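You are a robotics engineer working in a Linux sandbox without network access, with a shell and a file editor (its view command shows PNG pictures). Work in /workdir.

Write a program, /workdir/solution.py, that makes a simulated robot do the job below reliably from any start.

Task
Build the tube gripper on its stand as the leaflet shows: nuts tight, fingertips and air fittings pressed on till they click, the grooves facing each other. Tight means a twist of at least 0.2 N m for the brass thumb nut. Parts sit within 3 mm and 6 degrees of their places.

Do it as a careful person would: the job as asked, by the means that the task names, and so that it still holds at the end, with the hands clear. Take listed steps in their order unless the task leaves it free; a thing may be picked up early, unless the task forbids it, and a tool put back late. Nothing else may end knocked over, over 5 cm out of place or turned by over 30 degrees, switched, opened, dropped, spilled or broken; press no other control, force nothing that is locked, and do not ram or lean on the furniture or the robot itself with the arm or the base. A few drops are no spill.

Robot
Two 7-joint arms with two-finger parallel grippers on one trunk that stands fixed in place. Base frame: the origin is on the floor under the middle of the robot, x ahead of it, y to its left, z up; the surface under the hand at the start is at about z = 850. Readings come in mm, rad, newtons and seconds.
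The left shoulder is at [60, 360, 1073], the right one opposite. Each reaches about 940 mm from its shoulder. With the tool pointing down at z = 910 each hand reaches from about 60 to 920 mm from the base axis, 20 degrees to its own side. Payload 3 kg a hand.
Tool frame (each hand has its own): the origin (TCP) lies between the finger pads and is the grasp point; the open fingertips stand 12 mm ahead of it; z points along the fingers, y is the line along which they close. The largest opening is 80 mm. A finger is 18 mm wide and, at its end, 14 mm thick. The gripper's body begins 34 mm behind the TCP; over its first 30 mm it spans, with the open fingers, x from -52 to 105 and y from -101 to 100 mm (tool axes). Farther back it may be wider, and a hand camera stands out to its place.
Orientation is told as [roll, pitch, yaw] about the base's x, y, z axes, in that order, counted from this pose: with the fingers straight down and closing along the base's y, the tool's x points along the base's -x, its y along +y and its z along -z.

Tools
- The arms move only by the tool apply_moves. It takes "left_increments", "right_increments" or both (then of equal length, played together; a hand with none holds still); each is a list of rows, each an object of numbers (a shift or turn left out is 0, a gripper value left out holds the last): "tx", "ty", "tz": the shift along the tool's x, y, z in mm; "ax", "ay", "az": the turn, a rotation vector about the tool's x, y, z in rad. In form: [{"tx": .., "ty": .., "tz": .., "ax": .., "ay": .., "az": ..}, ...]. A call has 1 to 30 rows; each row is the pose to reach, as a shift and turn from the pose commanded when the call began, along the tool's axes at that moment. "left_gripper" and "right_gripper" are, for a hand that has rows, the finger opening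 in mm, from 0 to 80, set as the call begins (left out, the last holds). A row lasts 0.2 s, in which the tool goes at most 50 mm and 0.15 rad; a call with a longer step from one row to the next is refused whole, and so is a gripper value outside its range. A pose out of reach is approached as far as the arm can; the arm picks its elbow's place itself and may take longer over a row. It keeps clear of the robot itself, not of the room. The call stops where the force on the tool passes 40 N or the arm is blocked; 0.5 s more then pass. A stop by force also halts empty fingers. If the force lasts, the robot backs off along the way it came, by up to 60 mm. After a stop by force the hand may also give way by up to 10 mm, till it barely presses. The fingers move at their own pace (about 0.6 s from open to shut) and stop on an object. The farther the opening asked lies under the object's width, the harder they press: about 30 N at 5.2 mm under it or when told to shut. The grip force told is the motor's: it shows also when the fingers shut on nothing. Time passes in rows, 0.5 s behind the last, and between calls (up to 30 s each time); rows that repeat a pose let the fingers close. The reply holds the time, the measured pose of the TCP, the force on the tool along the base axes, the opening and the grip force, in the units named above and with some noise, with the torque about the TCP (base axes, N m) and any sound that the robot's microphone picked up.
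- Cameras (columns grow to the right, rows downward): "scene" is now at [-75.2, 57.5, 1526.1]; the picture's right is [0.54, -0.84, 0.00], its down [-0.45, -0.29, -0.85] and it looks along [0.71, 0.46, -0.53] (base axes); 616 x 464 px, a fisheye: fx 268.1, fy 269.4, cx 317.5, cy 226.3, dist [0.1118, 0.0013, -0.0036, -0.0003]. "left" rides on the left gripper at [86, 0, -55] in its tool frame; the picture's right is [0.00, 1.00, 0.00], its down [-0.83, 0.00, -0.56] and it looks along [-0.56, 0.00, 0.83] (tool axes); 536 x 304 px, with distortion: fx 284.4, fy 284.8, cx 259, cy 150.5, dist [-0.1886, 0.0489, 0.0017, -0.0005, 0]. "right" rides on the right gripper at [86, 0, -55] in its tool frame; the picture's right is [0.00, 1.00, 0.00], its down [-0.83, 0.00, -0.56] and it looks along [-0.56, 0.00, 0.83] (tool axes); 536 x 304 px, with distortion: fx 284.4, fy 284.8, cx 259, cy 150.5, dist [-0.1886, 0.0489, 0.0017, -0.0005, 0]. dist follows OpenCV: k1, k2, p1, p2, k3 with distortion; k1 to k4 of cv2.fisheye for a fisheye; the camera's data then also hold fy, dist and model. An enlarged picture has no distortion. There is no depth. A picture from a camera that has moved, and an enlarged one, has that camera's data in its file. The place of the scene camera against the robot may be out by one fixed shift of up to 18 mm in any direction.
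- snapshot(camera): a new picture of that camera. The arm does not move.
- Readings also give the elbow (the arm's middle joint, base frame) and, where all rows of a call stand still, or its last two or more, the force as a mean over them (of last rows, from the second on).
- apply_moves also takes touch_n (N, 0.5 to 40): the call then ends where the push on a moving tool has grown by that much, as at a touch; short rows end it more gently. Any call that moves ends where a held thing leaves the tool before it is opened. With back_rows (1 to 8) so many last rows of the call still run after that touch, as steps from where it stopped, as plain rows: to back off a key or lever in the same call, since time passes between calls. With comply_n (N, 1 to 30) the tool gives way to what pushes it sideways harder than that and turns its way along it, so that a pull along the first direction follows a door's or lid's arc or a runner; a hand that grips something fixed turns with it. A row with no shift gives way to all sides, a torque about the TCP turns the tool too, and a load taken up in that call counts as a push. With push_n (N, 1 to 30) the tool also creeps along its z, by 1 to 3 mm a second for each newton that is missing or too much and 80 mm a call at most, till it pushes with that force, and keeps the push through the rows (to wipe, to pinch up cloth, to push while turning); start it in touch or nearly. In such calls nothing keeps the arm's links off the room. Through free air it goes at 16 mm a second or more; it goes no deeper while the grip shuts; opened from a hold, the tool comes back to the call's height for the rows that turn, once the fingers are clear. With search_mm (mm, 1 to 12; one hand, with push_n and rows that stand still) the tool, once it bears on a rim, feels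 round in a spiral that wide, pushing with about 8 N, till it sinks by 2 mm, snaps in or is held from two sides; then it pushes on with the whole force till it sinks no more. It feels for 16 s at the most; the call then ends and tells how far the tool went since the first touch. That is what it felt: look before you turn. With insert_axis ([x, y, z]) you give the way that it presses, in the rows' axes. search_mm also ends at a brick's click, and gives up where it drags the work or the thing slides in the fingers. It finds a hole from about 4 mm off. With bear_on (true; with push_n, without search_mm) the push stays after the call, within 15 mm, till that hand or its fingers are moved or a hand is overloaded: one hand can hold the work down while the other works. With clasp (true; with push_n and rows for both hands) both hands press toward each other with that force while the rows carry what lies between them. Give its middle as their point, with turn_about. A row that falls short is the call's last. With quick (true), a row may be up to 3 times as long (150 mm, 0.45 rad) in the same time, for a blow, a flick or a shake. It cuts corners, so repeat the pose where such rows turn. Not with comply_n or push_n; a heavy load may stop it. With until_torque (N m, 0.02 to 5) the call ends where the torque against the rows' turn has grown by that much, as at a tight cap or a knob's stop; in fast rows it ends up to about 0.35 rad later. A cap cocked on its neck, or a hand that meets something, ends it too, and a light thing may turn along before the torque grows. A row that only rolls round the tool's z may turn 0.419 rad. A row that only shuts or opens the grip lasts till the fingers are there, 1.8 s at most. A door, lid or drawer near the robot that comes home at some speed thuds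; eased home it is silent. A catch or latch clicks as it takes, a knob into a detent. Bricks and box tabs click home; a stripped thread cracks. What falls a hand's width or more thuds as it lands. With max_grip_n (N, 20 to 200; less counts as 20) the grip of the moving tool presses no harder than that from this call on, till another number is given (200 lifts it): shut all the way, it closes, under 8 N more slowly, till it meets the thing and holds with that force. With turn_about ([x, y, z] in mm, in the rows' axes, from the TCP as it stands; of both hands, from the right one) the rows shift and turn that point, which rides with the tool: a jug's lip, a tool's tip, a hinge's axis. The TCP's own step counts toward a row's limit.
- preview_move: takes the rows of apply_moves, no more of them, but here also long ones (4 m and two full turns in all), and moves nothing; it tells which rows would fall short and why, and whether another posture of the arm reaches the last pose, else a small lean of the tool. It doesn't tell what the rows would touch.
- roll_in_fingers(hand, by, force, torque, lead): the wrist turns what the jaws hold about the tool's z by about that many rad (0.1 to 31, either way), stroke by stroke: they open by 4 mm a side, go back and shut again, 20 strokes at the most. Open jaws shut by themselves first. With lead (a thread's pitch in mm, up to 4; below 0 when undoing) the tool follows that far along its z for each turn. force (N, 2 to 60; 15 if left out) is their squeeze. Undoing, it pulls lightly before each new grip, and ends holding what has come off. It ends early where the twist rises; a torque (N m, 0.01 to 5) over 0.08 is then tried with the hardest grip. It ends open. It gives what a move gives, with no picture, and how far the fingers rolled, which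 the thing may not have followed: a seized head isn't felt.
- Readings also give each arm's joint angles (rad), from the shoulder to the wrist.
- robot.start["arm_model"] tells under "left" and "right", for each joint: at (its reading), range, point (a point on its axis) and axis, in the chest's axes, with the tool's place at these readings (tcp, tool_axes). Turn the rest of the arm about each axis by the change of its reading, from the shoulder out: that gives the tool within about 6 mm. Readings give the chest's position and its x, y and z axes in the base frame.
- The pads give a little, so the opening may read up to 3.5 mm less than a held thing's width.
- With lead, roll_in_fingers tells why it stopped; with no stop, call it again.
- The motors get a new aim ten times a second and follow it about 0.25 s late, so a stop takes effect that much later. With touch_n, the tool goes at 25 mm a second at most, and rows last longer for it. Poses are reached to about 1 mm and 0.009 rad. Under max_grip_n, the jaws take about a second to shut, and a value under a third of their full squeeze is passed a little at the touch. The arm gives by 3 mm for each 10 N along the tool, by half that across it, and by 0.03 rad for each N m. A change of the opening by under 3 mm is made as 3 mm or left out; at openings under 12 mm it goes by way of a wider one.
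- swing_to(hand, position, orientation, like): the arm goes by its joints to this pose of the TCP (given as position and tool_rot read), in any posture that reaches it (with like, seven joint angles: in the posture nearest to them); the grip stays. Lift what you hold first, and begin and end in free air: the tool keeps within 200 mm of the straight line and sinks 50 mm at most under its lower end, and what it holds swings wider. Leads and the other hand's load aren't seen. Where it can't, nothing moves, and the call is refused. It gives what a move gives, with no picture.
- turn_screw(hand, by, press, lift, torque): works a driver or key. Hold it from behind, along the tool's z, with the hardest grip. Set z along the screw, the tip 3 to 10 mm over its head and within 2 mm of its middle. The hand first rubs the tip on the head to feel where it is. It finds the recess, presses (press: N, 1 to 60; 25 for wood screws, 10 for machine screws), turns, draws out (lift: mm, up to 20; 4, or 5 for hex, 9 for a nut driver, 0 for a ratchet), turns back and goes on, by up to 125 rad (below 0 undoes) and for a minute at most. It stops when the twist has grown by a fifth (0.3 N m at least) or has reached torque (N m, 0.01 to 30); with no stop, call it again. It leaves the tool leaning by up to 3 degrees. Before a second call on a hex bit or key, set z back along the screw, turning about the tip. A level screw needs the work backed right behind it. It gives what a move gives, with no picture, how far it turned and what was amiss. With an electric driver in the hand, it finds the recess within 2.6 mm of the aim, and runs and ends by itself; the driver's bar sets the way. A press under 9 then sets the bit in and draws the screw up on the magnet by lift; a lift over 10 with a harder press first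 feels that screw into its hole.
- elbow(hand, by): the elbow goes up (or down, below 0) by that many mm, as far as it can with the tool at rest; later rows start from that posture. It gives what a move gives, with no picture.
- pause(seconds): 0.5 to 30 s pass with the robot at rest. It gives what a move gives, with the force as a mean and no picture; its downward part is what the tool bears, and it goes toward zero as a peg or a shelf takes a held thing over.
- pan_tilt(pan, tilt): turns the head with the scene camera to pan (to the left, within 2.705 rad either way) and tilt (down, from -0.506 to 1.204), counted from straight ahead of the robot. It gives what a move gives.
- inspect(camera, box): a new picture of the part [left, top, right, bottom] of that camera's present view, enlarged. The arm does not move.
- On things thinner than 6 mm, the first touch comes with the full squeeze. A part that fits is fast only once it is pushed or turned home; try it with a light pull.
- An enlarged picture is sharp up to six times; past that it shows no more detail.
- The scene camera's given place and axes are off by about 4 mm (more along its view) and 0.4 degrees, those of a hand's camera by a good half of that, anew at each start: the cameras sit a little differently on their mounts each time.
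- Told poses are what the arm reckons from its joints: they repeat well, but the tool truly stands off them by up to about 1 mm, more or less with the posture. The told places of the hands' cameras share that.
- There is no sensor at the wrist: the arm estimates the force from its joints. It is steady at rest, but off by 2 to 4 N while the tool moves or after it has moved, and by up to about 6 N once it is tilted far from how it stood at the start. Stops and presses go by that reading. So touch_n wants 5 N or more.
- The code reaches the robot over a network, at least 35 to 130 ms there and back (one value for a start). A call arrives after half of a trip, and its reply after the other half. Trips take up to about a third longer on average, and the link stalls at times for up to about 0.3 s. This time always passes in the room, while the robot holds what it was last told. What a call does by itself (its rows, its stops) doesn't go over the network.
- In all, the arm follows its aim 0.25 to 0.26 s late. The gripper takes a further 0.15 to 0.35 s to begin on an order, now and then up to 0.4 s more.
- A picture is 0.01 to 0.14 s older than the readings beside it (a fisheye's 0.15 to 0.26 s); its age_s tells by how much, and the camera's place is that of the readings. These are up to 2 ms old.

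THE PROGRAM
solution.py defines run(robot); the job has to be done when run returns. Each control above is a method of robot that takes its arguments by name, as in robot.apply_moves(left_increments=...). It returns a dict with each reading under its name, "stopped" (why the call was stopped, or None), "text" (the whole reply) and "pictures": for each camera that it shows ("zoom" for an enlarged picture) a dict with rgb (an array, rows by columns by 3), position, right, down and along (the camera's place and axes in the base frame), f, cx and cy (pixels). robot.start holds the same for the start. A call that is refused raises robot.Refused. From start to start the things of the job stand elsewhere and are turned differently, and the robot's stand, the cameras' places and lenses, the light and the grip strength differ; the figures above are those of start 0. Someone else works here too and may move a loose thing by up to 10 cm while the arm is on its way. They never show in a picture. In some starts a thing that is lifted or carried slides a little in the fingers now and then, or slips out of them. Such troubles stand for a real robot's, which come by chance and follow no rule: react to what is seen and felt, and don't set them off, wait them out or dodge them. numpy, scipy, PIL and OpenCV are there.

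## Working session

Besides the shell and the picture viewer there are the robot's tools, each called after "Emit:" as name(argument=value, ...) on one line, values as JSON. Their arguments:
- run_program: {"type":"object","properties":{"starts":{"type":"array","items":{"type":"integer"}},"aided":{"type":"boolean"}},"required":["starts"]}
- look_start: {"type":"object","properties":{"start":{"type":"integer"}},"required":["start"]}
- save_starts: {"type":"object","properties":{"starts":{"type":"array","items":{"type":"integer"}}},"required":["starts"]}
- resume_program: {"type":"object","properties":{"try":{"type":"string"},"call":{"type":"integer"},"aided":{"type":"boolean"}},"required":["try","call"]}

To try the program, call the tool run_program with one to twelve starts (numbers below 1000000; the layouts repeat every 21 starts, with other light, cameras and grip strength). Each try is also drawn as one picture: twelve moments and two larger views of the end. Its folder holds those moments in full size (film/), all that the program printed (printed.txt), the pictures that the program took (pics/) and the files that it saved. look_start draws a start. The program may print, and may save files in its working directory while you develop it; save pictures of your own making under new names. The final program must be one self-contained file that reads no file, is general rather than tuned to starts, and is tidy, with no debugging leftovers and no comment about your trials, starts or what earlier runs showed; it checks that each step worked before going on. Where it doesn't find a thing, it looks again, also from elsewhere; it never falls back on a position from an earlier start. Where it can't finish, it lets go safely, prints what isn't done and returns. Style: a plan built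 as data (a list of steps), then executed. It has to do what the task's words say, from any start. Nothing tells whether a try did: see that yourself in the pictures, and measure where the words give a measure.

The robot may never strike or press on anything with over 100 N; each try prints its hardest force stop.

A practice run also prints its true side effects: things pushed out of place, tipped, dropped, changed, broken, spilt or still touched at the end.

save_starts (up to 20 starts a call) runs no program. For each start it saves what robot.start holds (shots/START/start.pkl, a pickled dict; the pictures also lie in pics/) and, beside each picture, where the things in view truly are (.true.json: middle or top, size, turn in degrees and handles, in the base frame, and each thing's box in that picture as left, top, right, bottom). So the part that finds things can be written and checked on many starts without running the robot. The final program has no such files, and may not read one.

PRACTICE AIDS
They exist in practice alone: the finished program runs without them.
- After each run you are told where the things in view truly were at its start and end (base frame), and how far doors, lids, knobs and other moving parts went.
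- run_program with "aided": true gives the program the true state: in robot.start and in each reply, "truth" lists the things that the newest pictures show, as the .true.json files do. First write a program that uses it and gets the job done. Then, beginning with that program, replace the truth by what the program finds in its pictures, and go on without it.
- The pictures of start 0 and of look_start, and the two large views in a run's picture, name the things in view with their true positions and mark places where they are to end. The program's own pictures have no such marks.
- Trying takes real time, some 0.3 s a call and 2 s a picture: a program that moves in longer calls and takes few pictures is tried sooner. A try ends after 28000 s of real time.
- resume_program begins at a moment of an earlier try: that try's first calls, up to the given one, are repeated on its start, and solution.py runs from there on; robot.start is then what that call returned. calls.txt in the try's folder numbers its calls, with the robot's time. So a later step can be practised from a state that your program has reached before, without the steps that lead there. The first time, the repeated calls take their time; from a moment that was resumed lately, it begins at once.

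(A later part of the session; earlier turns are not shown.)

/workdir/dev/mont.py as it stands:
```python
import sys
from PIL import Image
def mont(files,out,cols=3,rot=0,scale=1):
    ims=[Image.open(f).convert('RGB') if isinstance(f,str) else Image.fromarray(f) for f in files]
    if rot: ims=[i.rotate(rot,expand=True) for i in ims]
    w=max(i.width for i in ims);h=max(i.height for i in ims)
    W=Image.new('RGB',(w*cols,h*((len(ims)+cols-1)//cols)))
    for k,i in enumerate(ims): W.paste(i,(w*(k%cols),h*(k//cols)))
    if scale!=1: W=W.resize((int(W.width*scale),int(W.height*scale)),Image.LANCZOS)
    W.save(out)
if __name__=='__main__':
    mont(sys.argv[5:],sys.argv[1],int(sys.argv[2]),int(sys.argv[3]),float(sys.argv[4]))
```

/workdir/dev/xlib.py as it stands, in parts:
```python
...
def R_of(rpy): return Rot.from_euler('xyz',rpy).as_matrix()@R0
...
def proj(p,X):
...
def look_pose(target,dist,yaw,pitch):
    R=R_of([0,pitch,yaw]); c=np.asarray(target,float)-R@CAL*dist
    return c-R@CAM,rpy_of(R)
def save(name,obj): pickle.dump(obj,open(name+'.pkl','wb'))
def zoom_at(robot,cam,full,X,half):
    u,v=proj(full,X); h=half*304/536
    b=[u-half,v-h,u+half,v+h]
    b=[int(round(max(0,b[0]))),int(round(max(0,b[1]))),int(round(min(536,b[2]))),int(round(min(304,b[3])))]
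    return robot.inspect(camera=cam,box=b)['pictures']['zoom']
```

View /tmp/a.png

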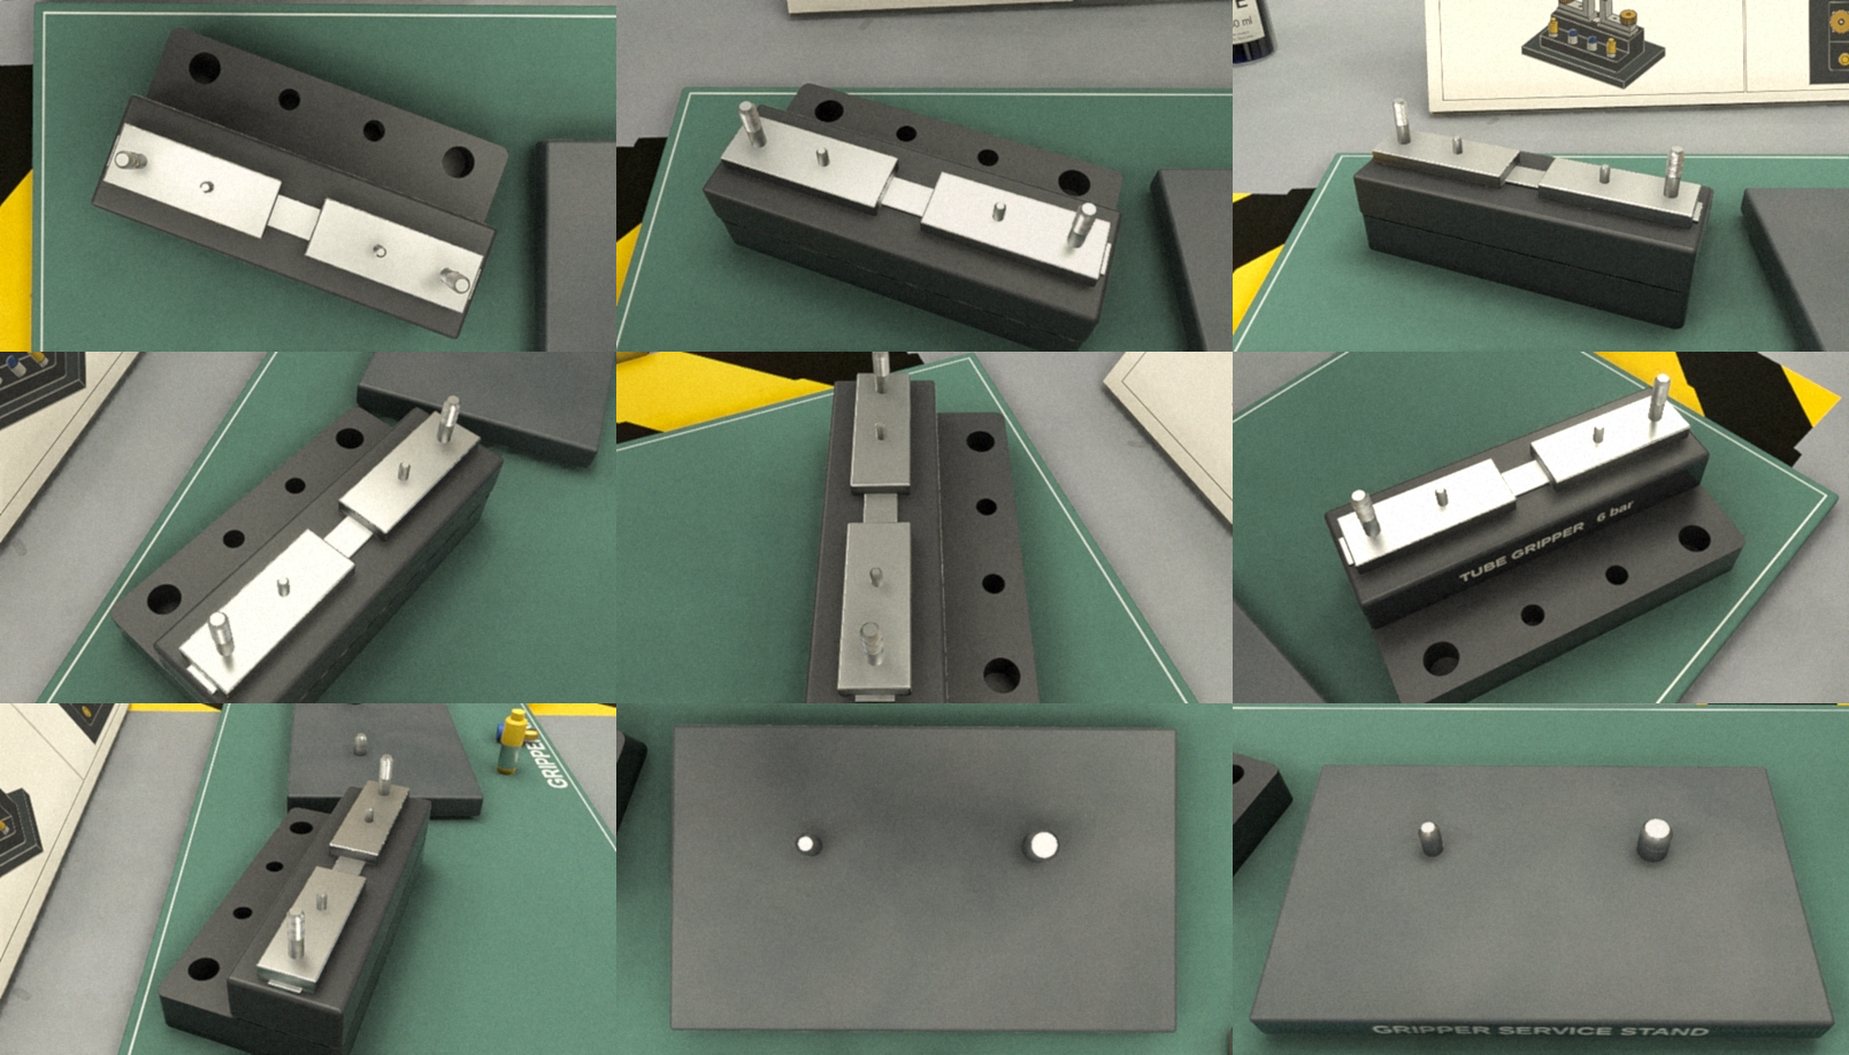

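View /tmp/b.png

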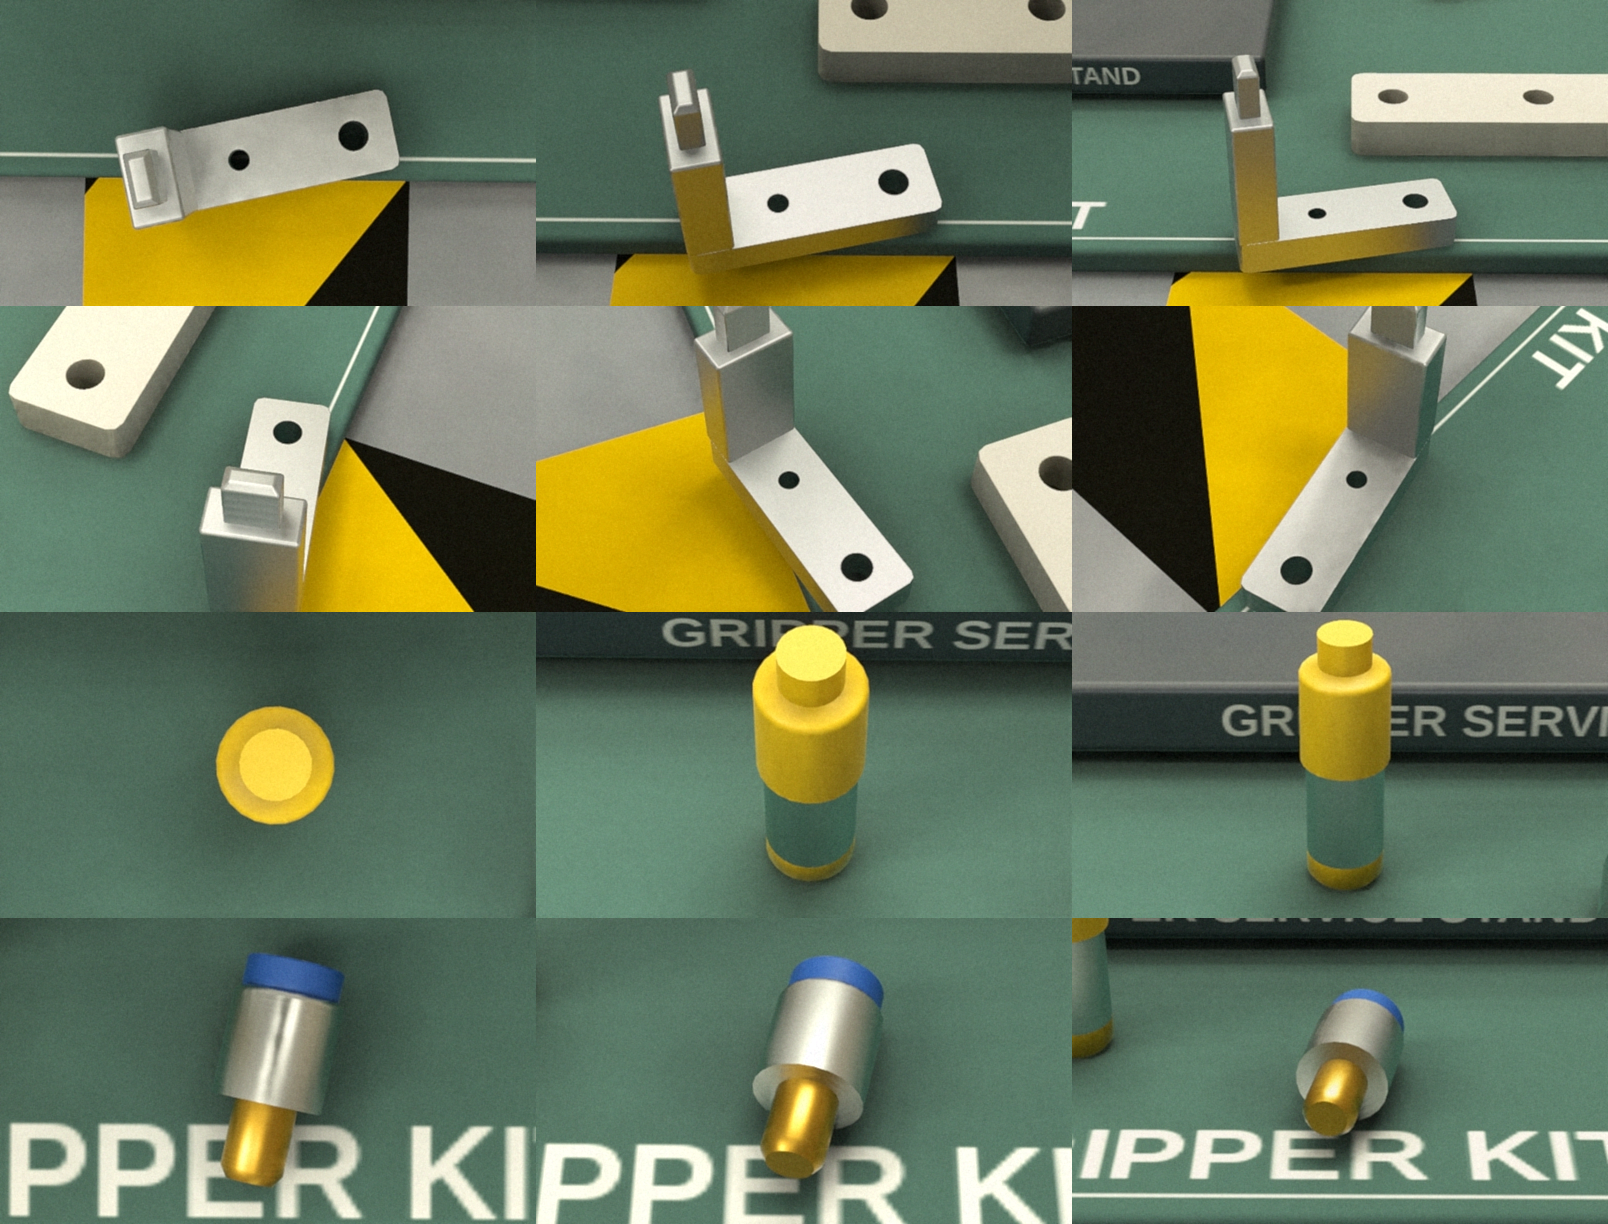

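View /tmp/c.png

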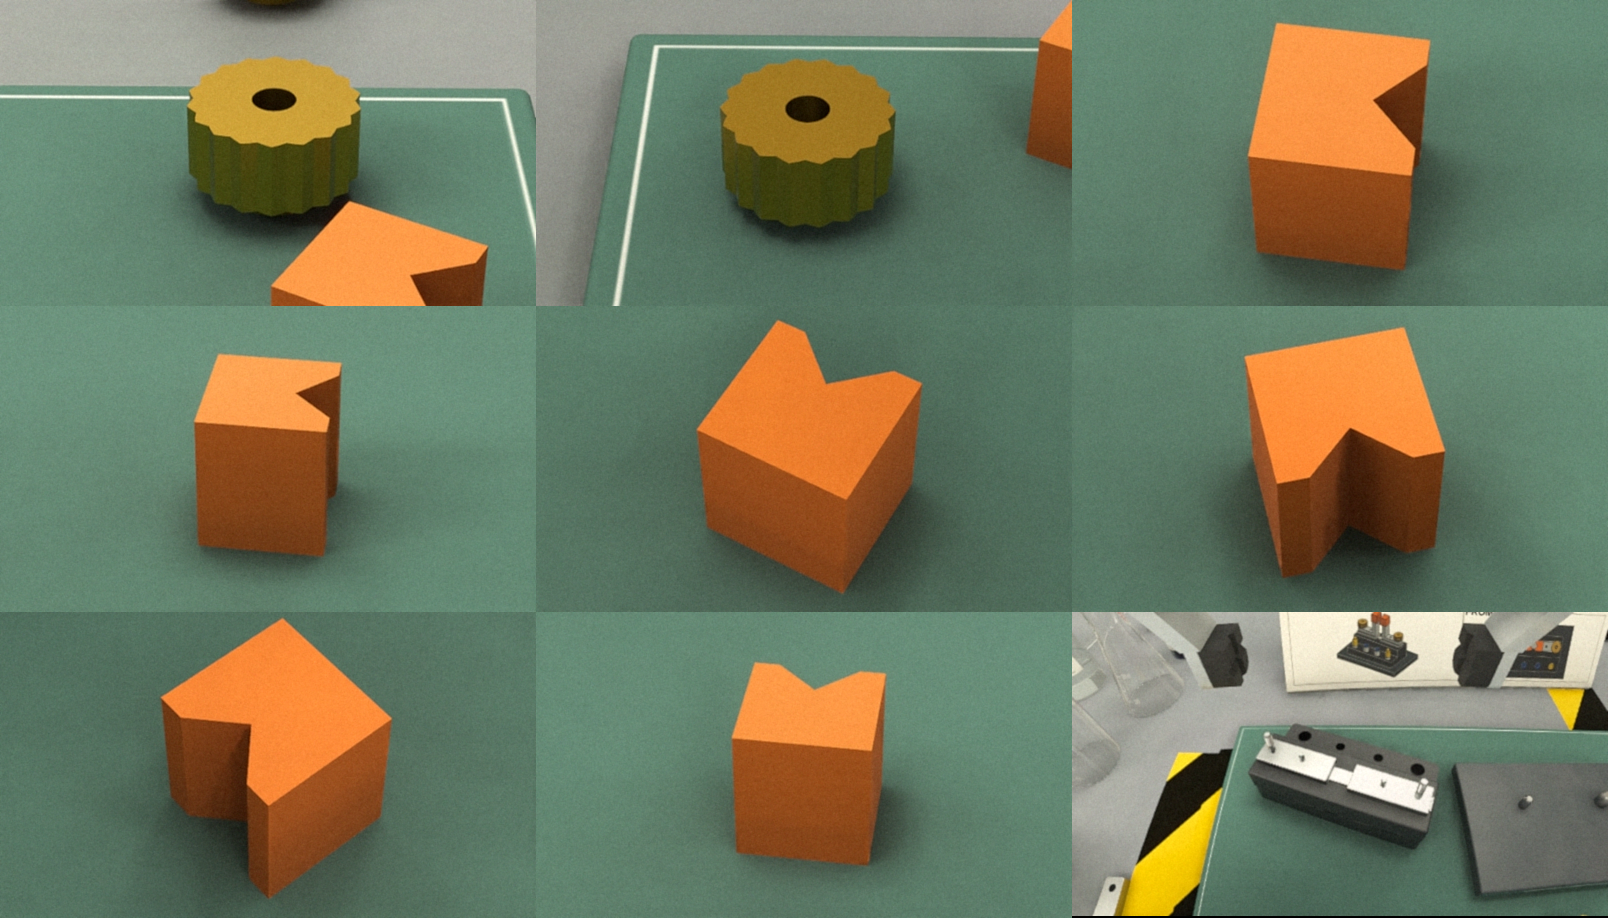

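```bash
cd /workdir; cat > solution.py <<'EOF'
import sys; sys.path.insert(0,'/workdir/dev')
from xlib import *
def run(robot):
    out=[]
    def sw(h,p,o):
        try:
            r=robot.swing_to(hand=h,position=list(map(float,p)),orientation=list(map(float,o)))
        except robot.Refused as e:
            print(h,p,o,e); return None
        return robot.pause(seconds=0.5)
    # own pads
    for g in (80,50,20,0):
        r=robot.apply_moves(left_increments=[{'tx':0}]*5,left_gripper=g)
        f=robot.snapshot(camera='left')['pictures']['left']
        Rl=R_of(r['left_tool_rot']); P=np.array(r['left_position'])
        zs=[zoom_at(robot,'left',f,P+Rl@np.array([0,s*(g/2+5),0]),70) for s in ((-1,1) if g>25 else (0,))]
        out.append(dict(kind='pads',gap=r['left_finger_gap'],full=f,zooms=zs,pos=r['left_position'],rot=r['left_tool_rot']))
    r=robot.apply_moves(left_increments=[{'tx':0}]*5,left_gripper=20)
    # right camera looks at the left hand from the side
    R=R_of([0,0,0])
    for yaw in (0,np.pi/2,-np.pi/2):
        r=sw('left',[500,200,1050],[0,0,yaw])
        p,o=look_pose([480,200,1100],380,np.pi/2,-0.97)
        r=sw('right',p,o)
        if r is None: continue
        f=robot.snapshot(camera='right')['pictures']['right']
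        zs=[zoom_at(robot,'right',f,[480,200,1100],120),zoom_at(robot,'right',f,[500,200,1065],50)]
        out.append(dict(kind='hand',gap=r['left_finger_gap'],full=f,zooms=zs,pos=r['left_position'],rot=r['left_tool_rot']))
    save('views',out)
EOF
```

```text
(no output)
```

Emit:
run_program(starts=[4])

```text
start 4: the program ran to its end; ended at 30 s after 36 calls; force stops 0; side effects: none; picture: runs/006_start4/film.png
truly, at the start (base frame, mm): service stand middle [604.0, 52.0, 873.0], turned -91.0 degrees; gripper body middle [648.0, 242.0, 891.0], turned 69.0 degrees; gripper finger middle [528.0, 440.0, 877.0], turned 4.0 degrees; jaw sensor middle [517.0, 87.0, 879.0], turned -5.0 degrees; gripper finger middle [476.0, -67.0, 885.0], turned -78.0 degrees; jaw sensor middle [488.0, -163.0, 879.0], turned -118.0 degrees; grooved fingertip middle [638.0, -228.0, 869.0], turned 60.0 degrees; brass thumb nut middle [686.0, -215.0, 866.0], turned 178.0 degrees; air fitting middle [499.0, 43.0, 865.0], turned 72.0 degrees; grooved fingertip middle [642.0, -109.0, 869.0], turned 82.0 degrees; brass thumb nut middle [769.0, -215.0, 858.0], turned -44.0 degrees; air fitting middle [523.0, -329.0, 857.0], turned 92.0 degrees; gripper kit board middle [596.0, 52.0, 860.0], turned -91.0 degrees; gripper leaflet middle [887.0, 111.0, 983.0], turned -87.0 degrees; blank tube middle [521.0, 526.0, 905.0], turned -90.0 degrees; lab beaker middle [680.0, 540.0, 897.0], turned -70.0 degrees
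truly, at the end (base frame, mm): service stand middle [604.0, 52.0, 873.0], turned -91.0 degrees; gripper body middle [648.0, 242.0, 891.0], turned 69.0 degrees; gripper finger middle [528.0, 440.0, 877.0], turned 4.0 degrees; jaw sensor middle [517.0, 87.0, 879.0], turned -5.0 degrees; gripper finger middle [476.0, -67.0, 885.0], turned -78.0 degrees; jaw sensor middle [488.0, -163.0, 879.0], turned -118.0 degrees; grooved fingertip middle [638.0, -228.0, 869.0], turned 60.0 degrees; brass thumb nut middle [686.0, -215.0, 866.0], turned 178.0 degrees; air fitting middle [499.0, 43.0, 865.0], turned 72.0 degrees; grooved fingertip middle [642.0, -109.0, 869.0], turned 82.0 degrees; brass thumb nut middle [769.0, -215.0, 858.0], turned -44.0 degrees; gripper kit board middle [596.0, 52.0, 860.0], turned -91.0 degrees; blank tube middle [521.0, 526.0, 905.0], turned -90.0 degrees; gripper leaflet middle [887.0, 111.0, 983.0], turned -87.0 degrees; sample tube middle [521.0, 578.0, 905.0], turned -90.0 degrees; glass test tube middle [547.0, 577.0, 905.0], turned -90.0 degrees
```

```bash
cd /workdir; python3 -c "
import pickle,sys
sys.path.insert(0,'dev')
from mont import mont
V=pickle.load(open('runs/006_start4/views.pkl','rb'))
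for v in V: print(v['kind'],v['gap'],v['pos'],v['rot'])
mont([z['rgb'] for v in V if v['kind']=='pads' for z in v['zooms']]+[z['rgb'] for v in V if v['kind']=='hand' for z in v['zooms']],'/tmp/a.png',3,180,1.15)
"
```

```text
pads 80.0 [553.4, 208.4, 1158.1] [0.0, 0.0, 0.0]
pads 49.9 [553.4, 208.4, 1158.1] [0.0, 0.0, 0.0]
pads 20.0 [553.4, 208.4, 1158.1] [0.0, 0.0, 0.0]
pads 0.0 [553.4, 208.4, 1158.1] [0.0, 0.0, 0.0]
hand 20.0 [499.8, 199.9, 1050.0] [0.0, 0.0, 0.0]
hand 20.0 [500.2, 200.0, 1050.1] [0.002, 0.0, 1.573]
hand 20.0 [500.0, 199.7, 1050.0] [0.002, 0.0, -1.573]
```

View /tmp/a.png

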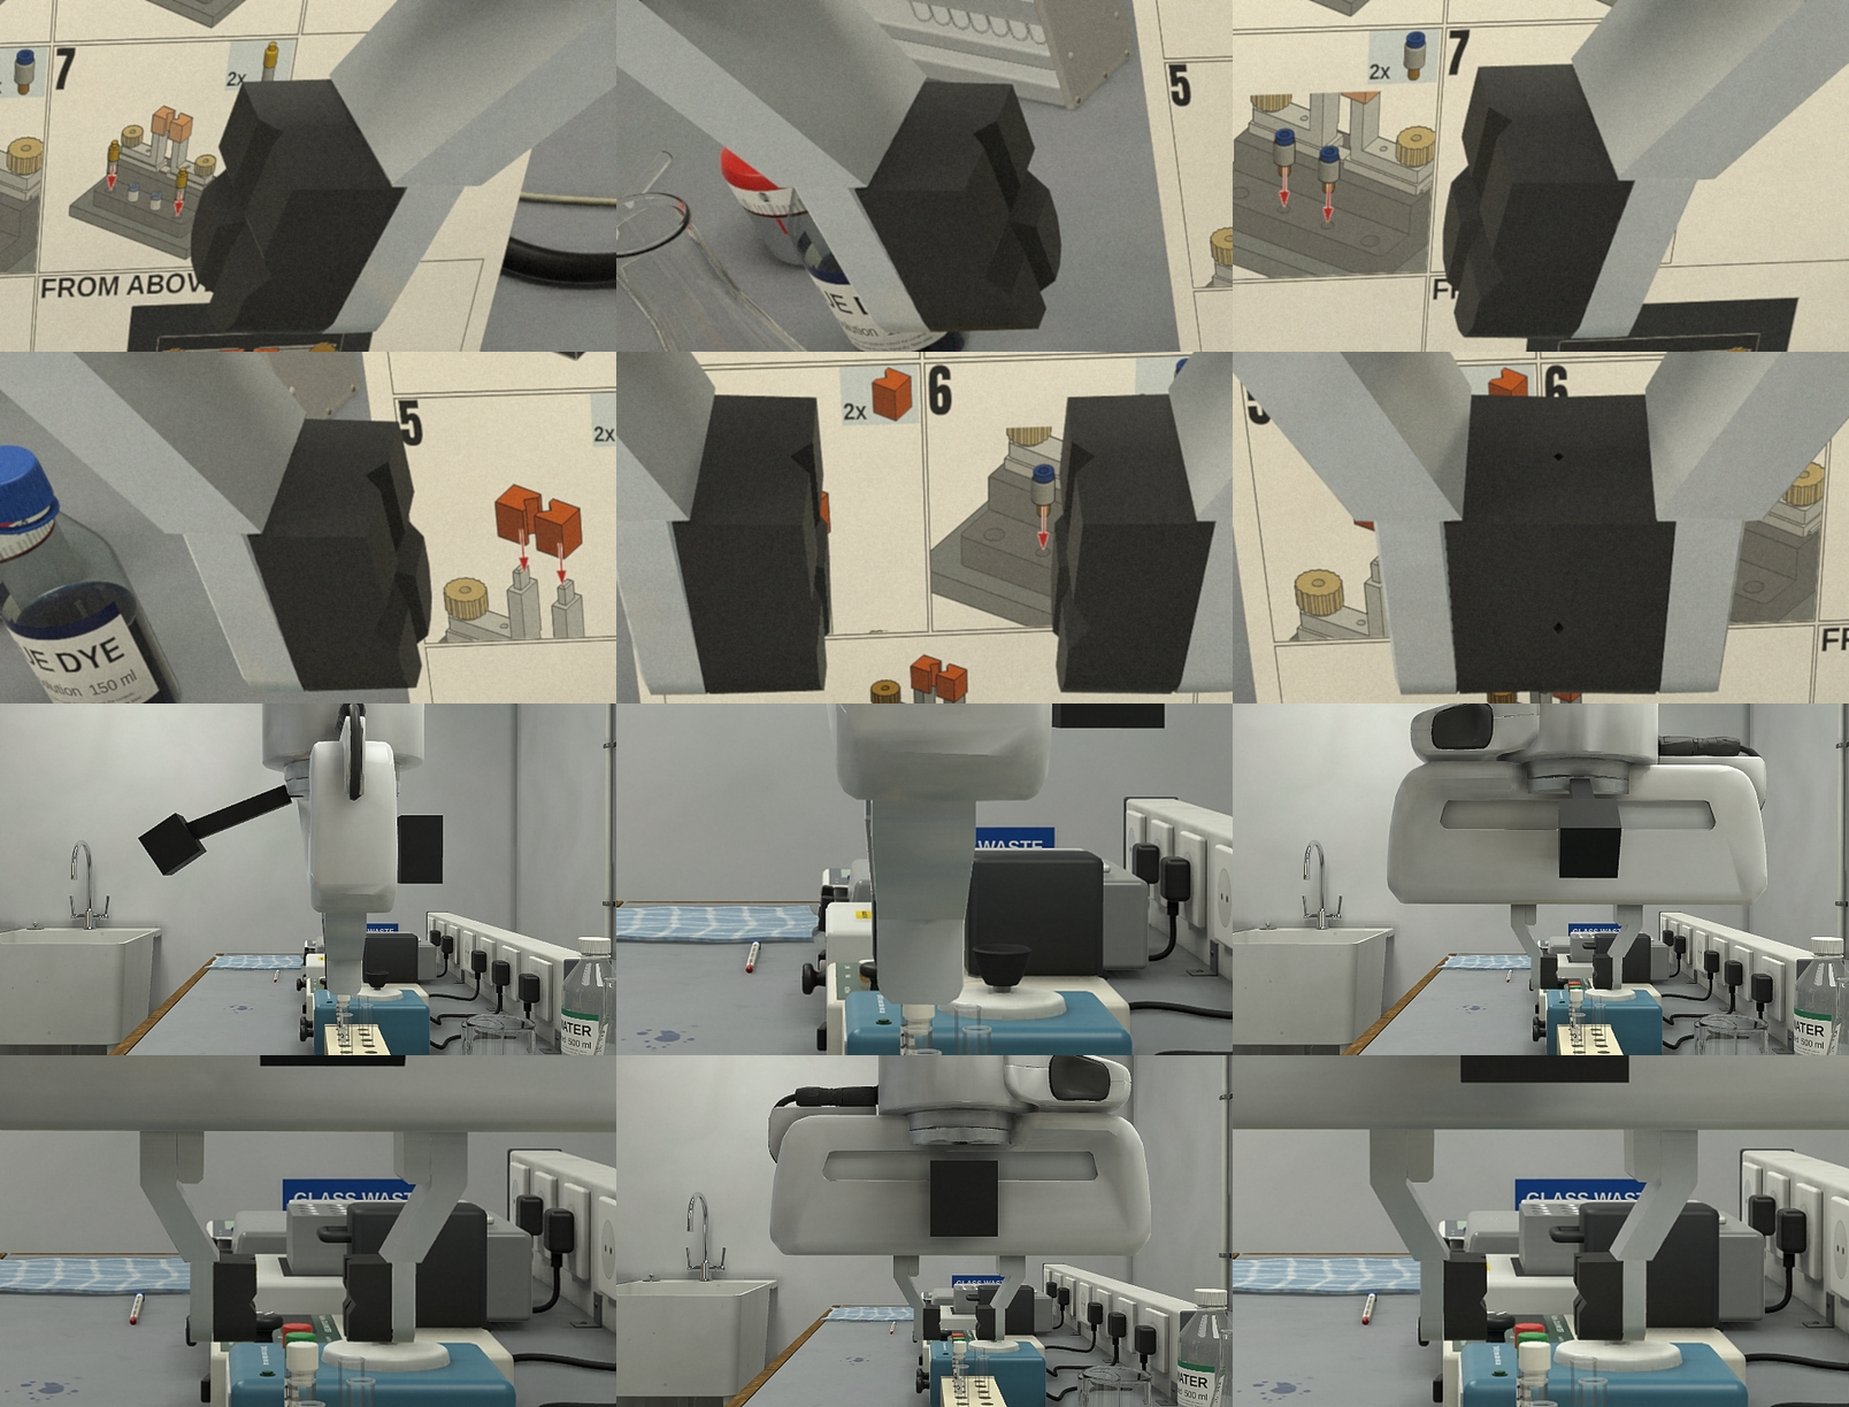

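```bash
cd /workdir; cat >> dev/xlib.py <<'EOF'
def ortho(p,O,U,V,ur,vr,s,grid=10):
    u=np.arange(ur[0],ur[1],1/s);v=np.arange(vr[1],vr[0],-1/s)
    X=np.asarray(O,float)+u[None,:,None]*np.asarray(U,float)+v[:,None,None]*np.asarray(V,float)
    q=proj(p,X).astype(np.float32)
    im=cv2.remap(p['rgb'],q[...,0],q[...,1],cv2.INTER_CUBIC).copy()
    if grid:
        o=im.copy()
        for a in np.arange(np.ceil(ur[0]/grid)*grid,ur[1],grid):
            x=int(round((a-ur[0])*s)); cv2.line(o,(x,0),(x,im.shape[0]),(255,0,0),1); cv2.putText(im,'%g'%a,(x+1,10),0,0.35,(255,255,0),1);cv2.putText(o,'%g'%a,(x+1,10),0,0.35,(255,255,0),1)
        for a in np.arange(np.ceil(vr[0]/grid)*grid,vr[1],grid):
            y=int(round((vr[1]-a)*s)); cv2.line(o,(0,y),(im.shape[1],y),(255,0,0),1); cv2.putText(im,'%g'%a,(1,y-1),0,0.35,(255,255,0),1);cv2.putText(o,'%g'%a,(1,y-1),0,0.35,(255,255,0),1)
        im=cv2.addWeighted(im,0.7,o,0.3,0)
    return im
EOF
python3 -c "
import pickle,sys
sys.path.insert(0,'dev')
from mont import mont
from xlib import *
V=[v for v in pickle.load(open('runs/006_start4/views.pkl','rb')) if v['kind']=='hand']
ims=[]
v=V[0]; R=R_of(v['rot']); ims.append(ortho(v['zooms'][0],v['pos'],R[:,0],-R[:,2],(-70,130),(-20,130),4.5))
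ims.append(ortho(v['zooms'][0],v['pos']+R[:,1]*-100,R[:,0],-R[:,2],(-70,130),(-20,130),4.5))
v=V[2]; R=R_of(v['rot']); ims.append(ortho(v['zooms'][0],v['pos']+R[:,0]*-20,R[:,1],-R[:,2],(-110,90),(-20,130),4.5))
v=V[1]; R=R_of(v['rot']); ims.append(ortho(v['zooms'][1],v['pos']+R[:,0]*9,R[:,1],-R[:,2],(-50,50),(-20,55),9,5))
mont(ims,'/tmp/a.png',2)
"
```

```text
(no output)
```

View /tmp/a.png

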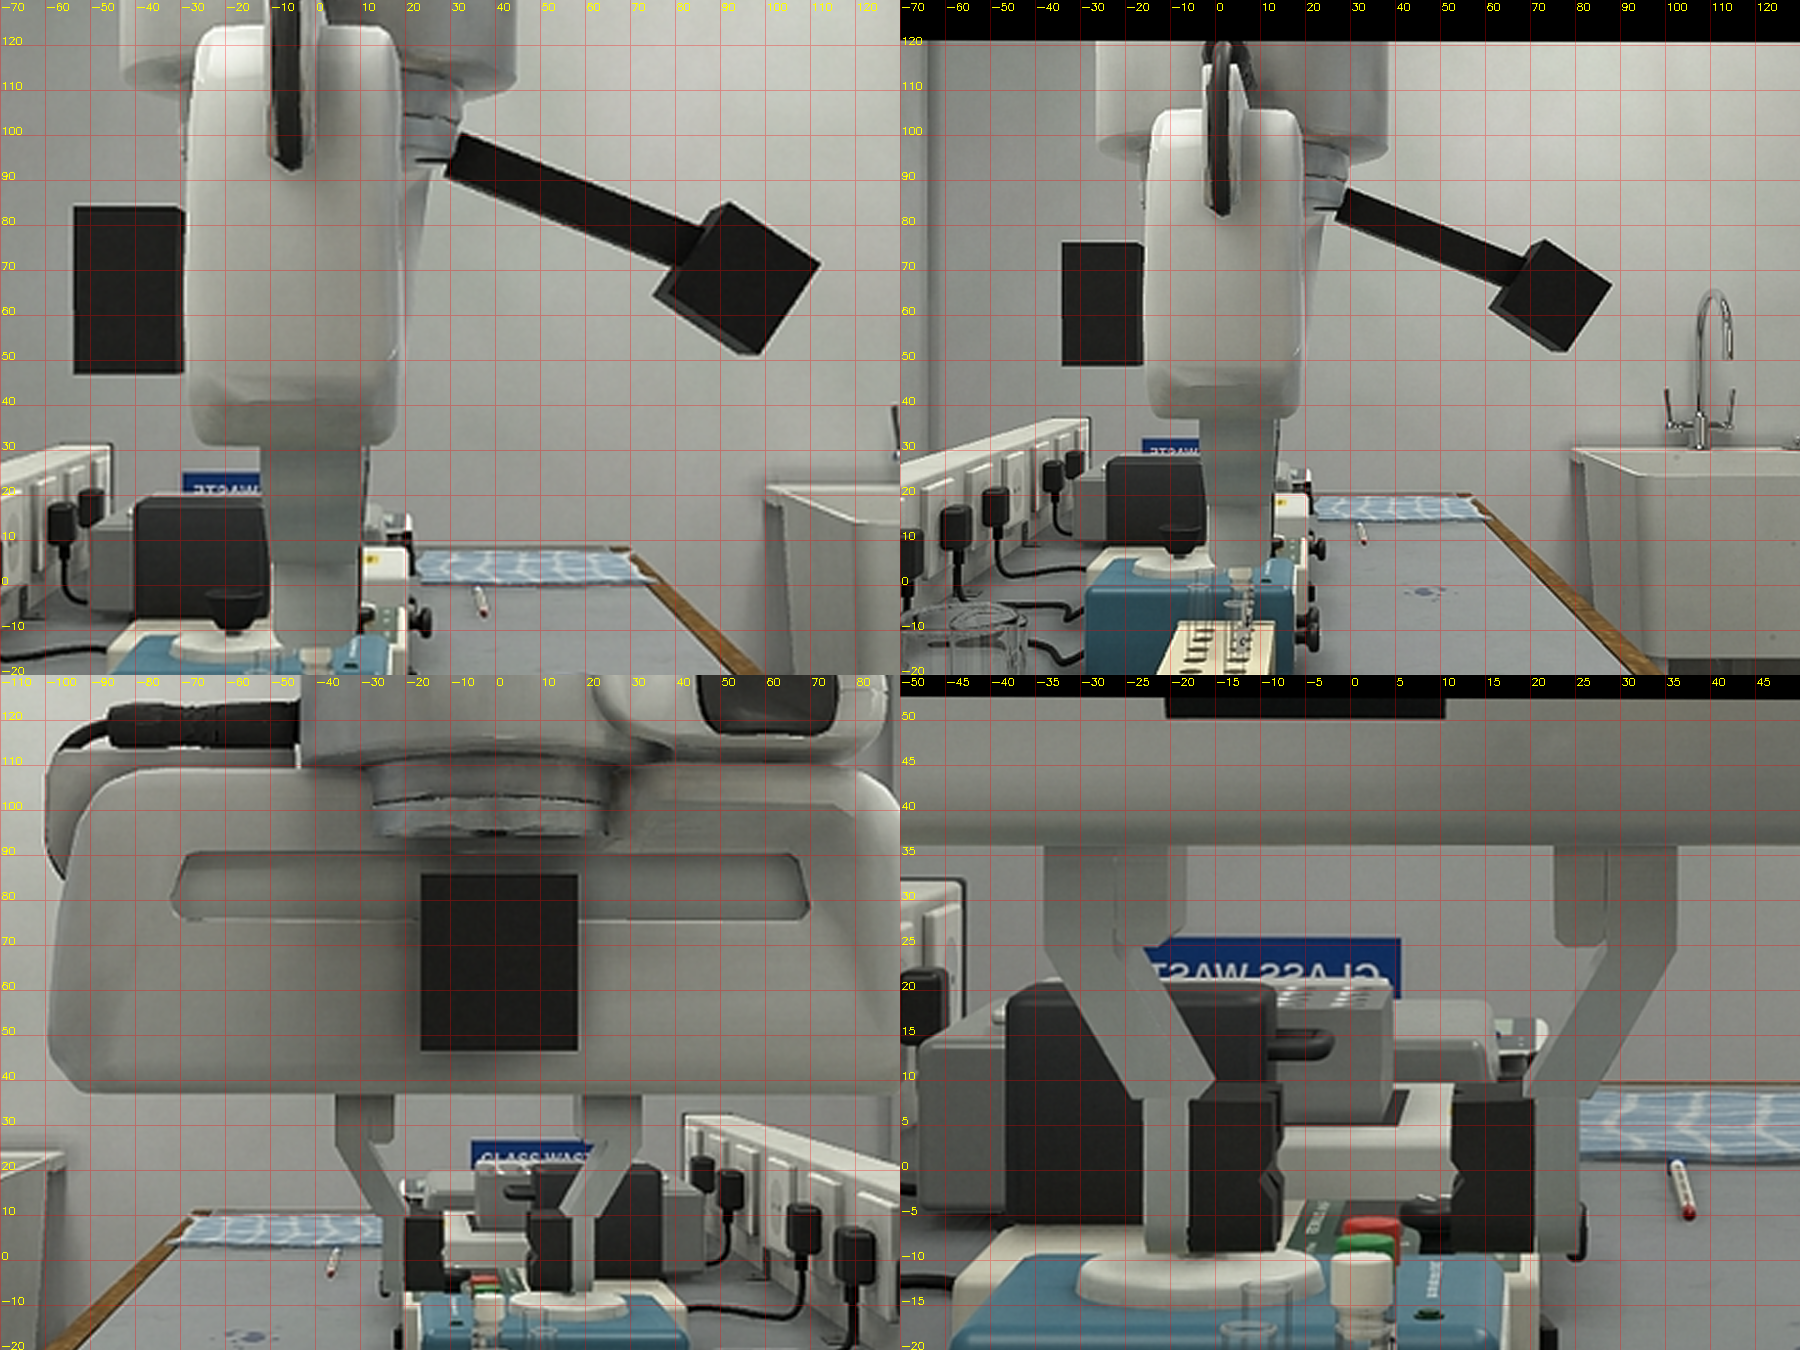

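```bash
cd /workdir; python3 -c "
import pickle,sys
sys.path.insert(0,'dev')
from mont import mont
from xlib import *
V=pickle.load(open('runs/005_start4/views.pkl','rb'))
def fr(v):
    t=v['t']; a=np.radians(t['yaw']); return np.array(t['centre'][:2]+[858.]),np.array([np.cos(a),np.sin(a),0]),np.array([-np.sin(a),np.cos(a),0]),np.array([0,0,1.])
ims=[]
O,X,Y,Z=fr(V[7])
ims.append(ortho(V[7]['zoom'],O+Z*22,X,Y,(-80,80),(-45,45),5.5))
ims.append(ortho(V[7]['zoom'],O+Z*49,X,Y,(-80,80),(-45,45),5.5))
ims.append(ortho(V[9]['zoom'],O+Y*38,X,Z,(-80,80),(-10,80),5.5))
ims.append(ortho(V[9]['zoom'],O+Y*17,X,Z,(-80,80),(-10,80),5.5))
ims.append(ortho(V[13]['zoom'],O+X*72,Y,Z,(-80,80),(-10,80),5.5))
O,X,Y,Z=fr(V[0])
ims.append(ortho(V[0]['zoom'],O+Z*30,X,Y,(-80,80),(-45,45),5.5))
mont(ims,'/tmp/a.png',2)
"
```

```text
(no output)
```

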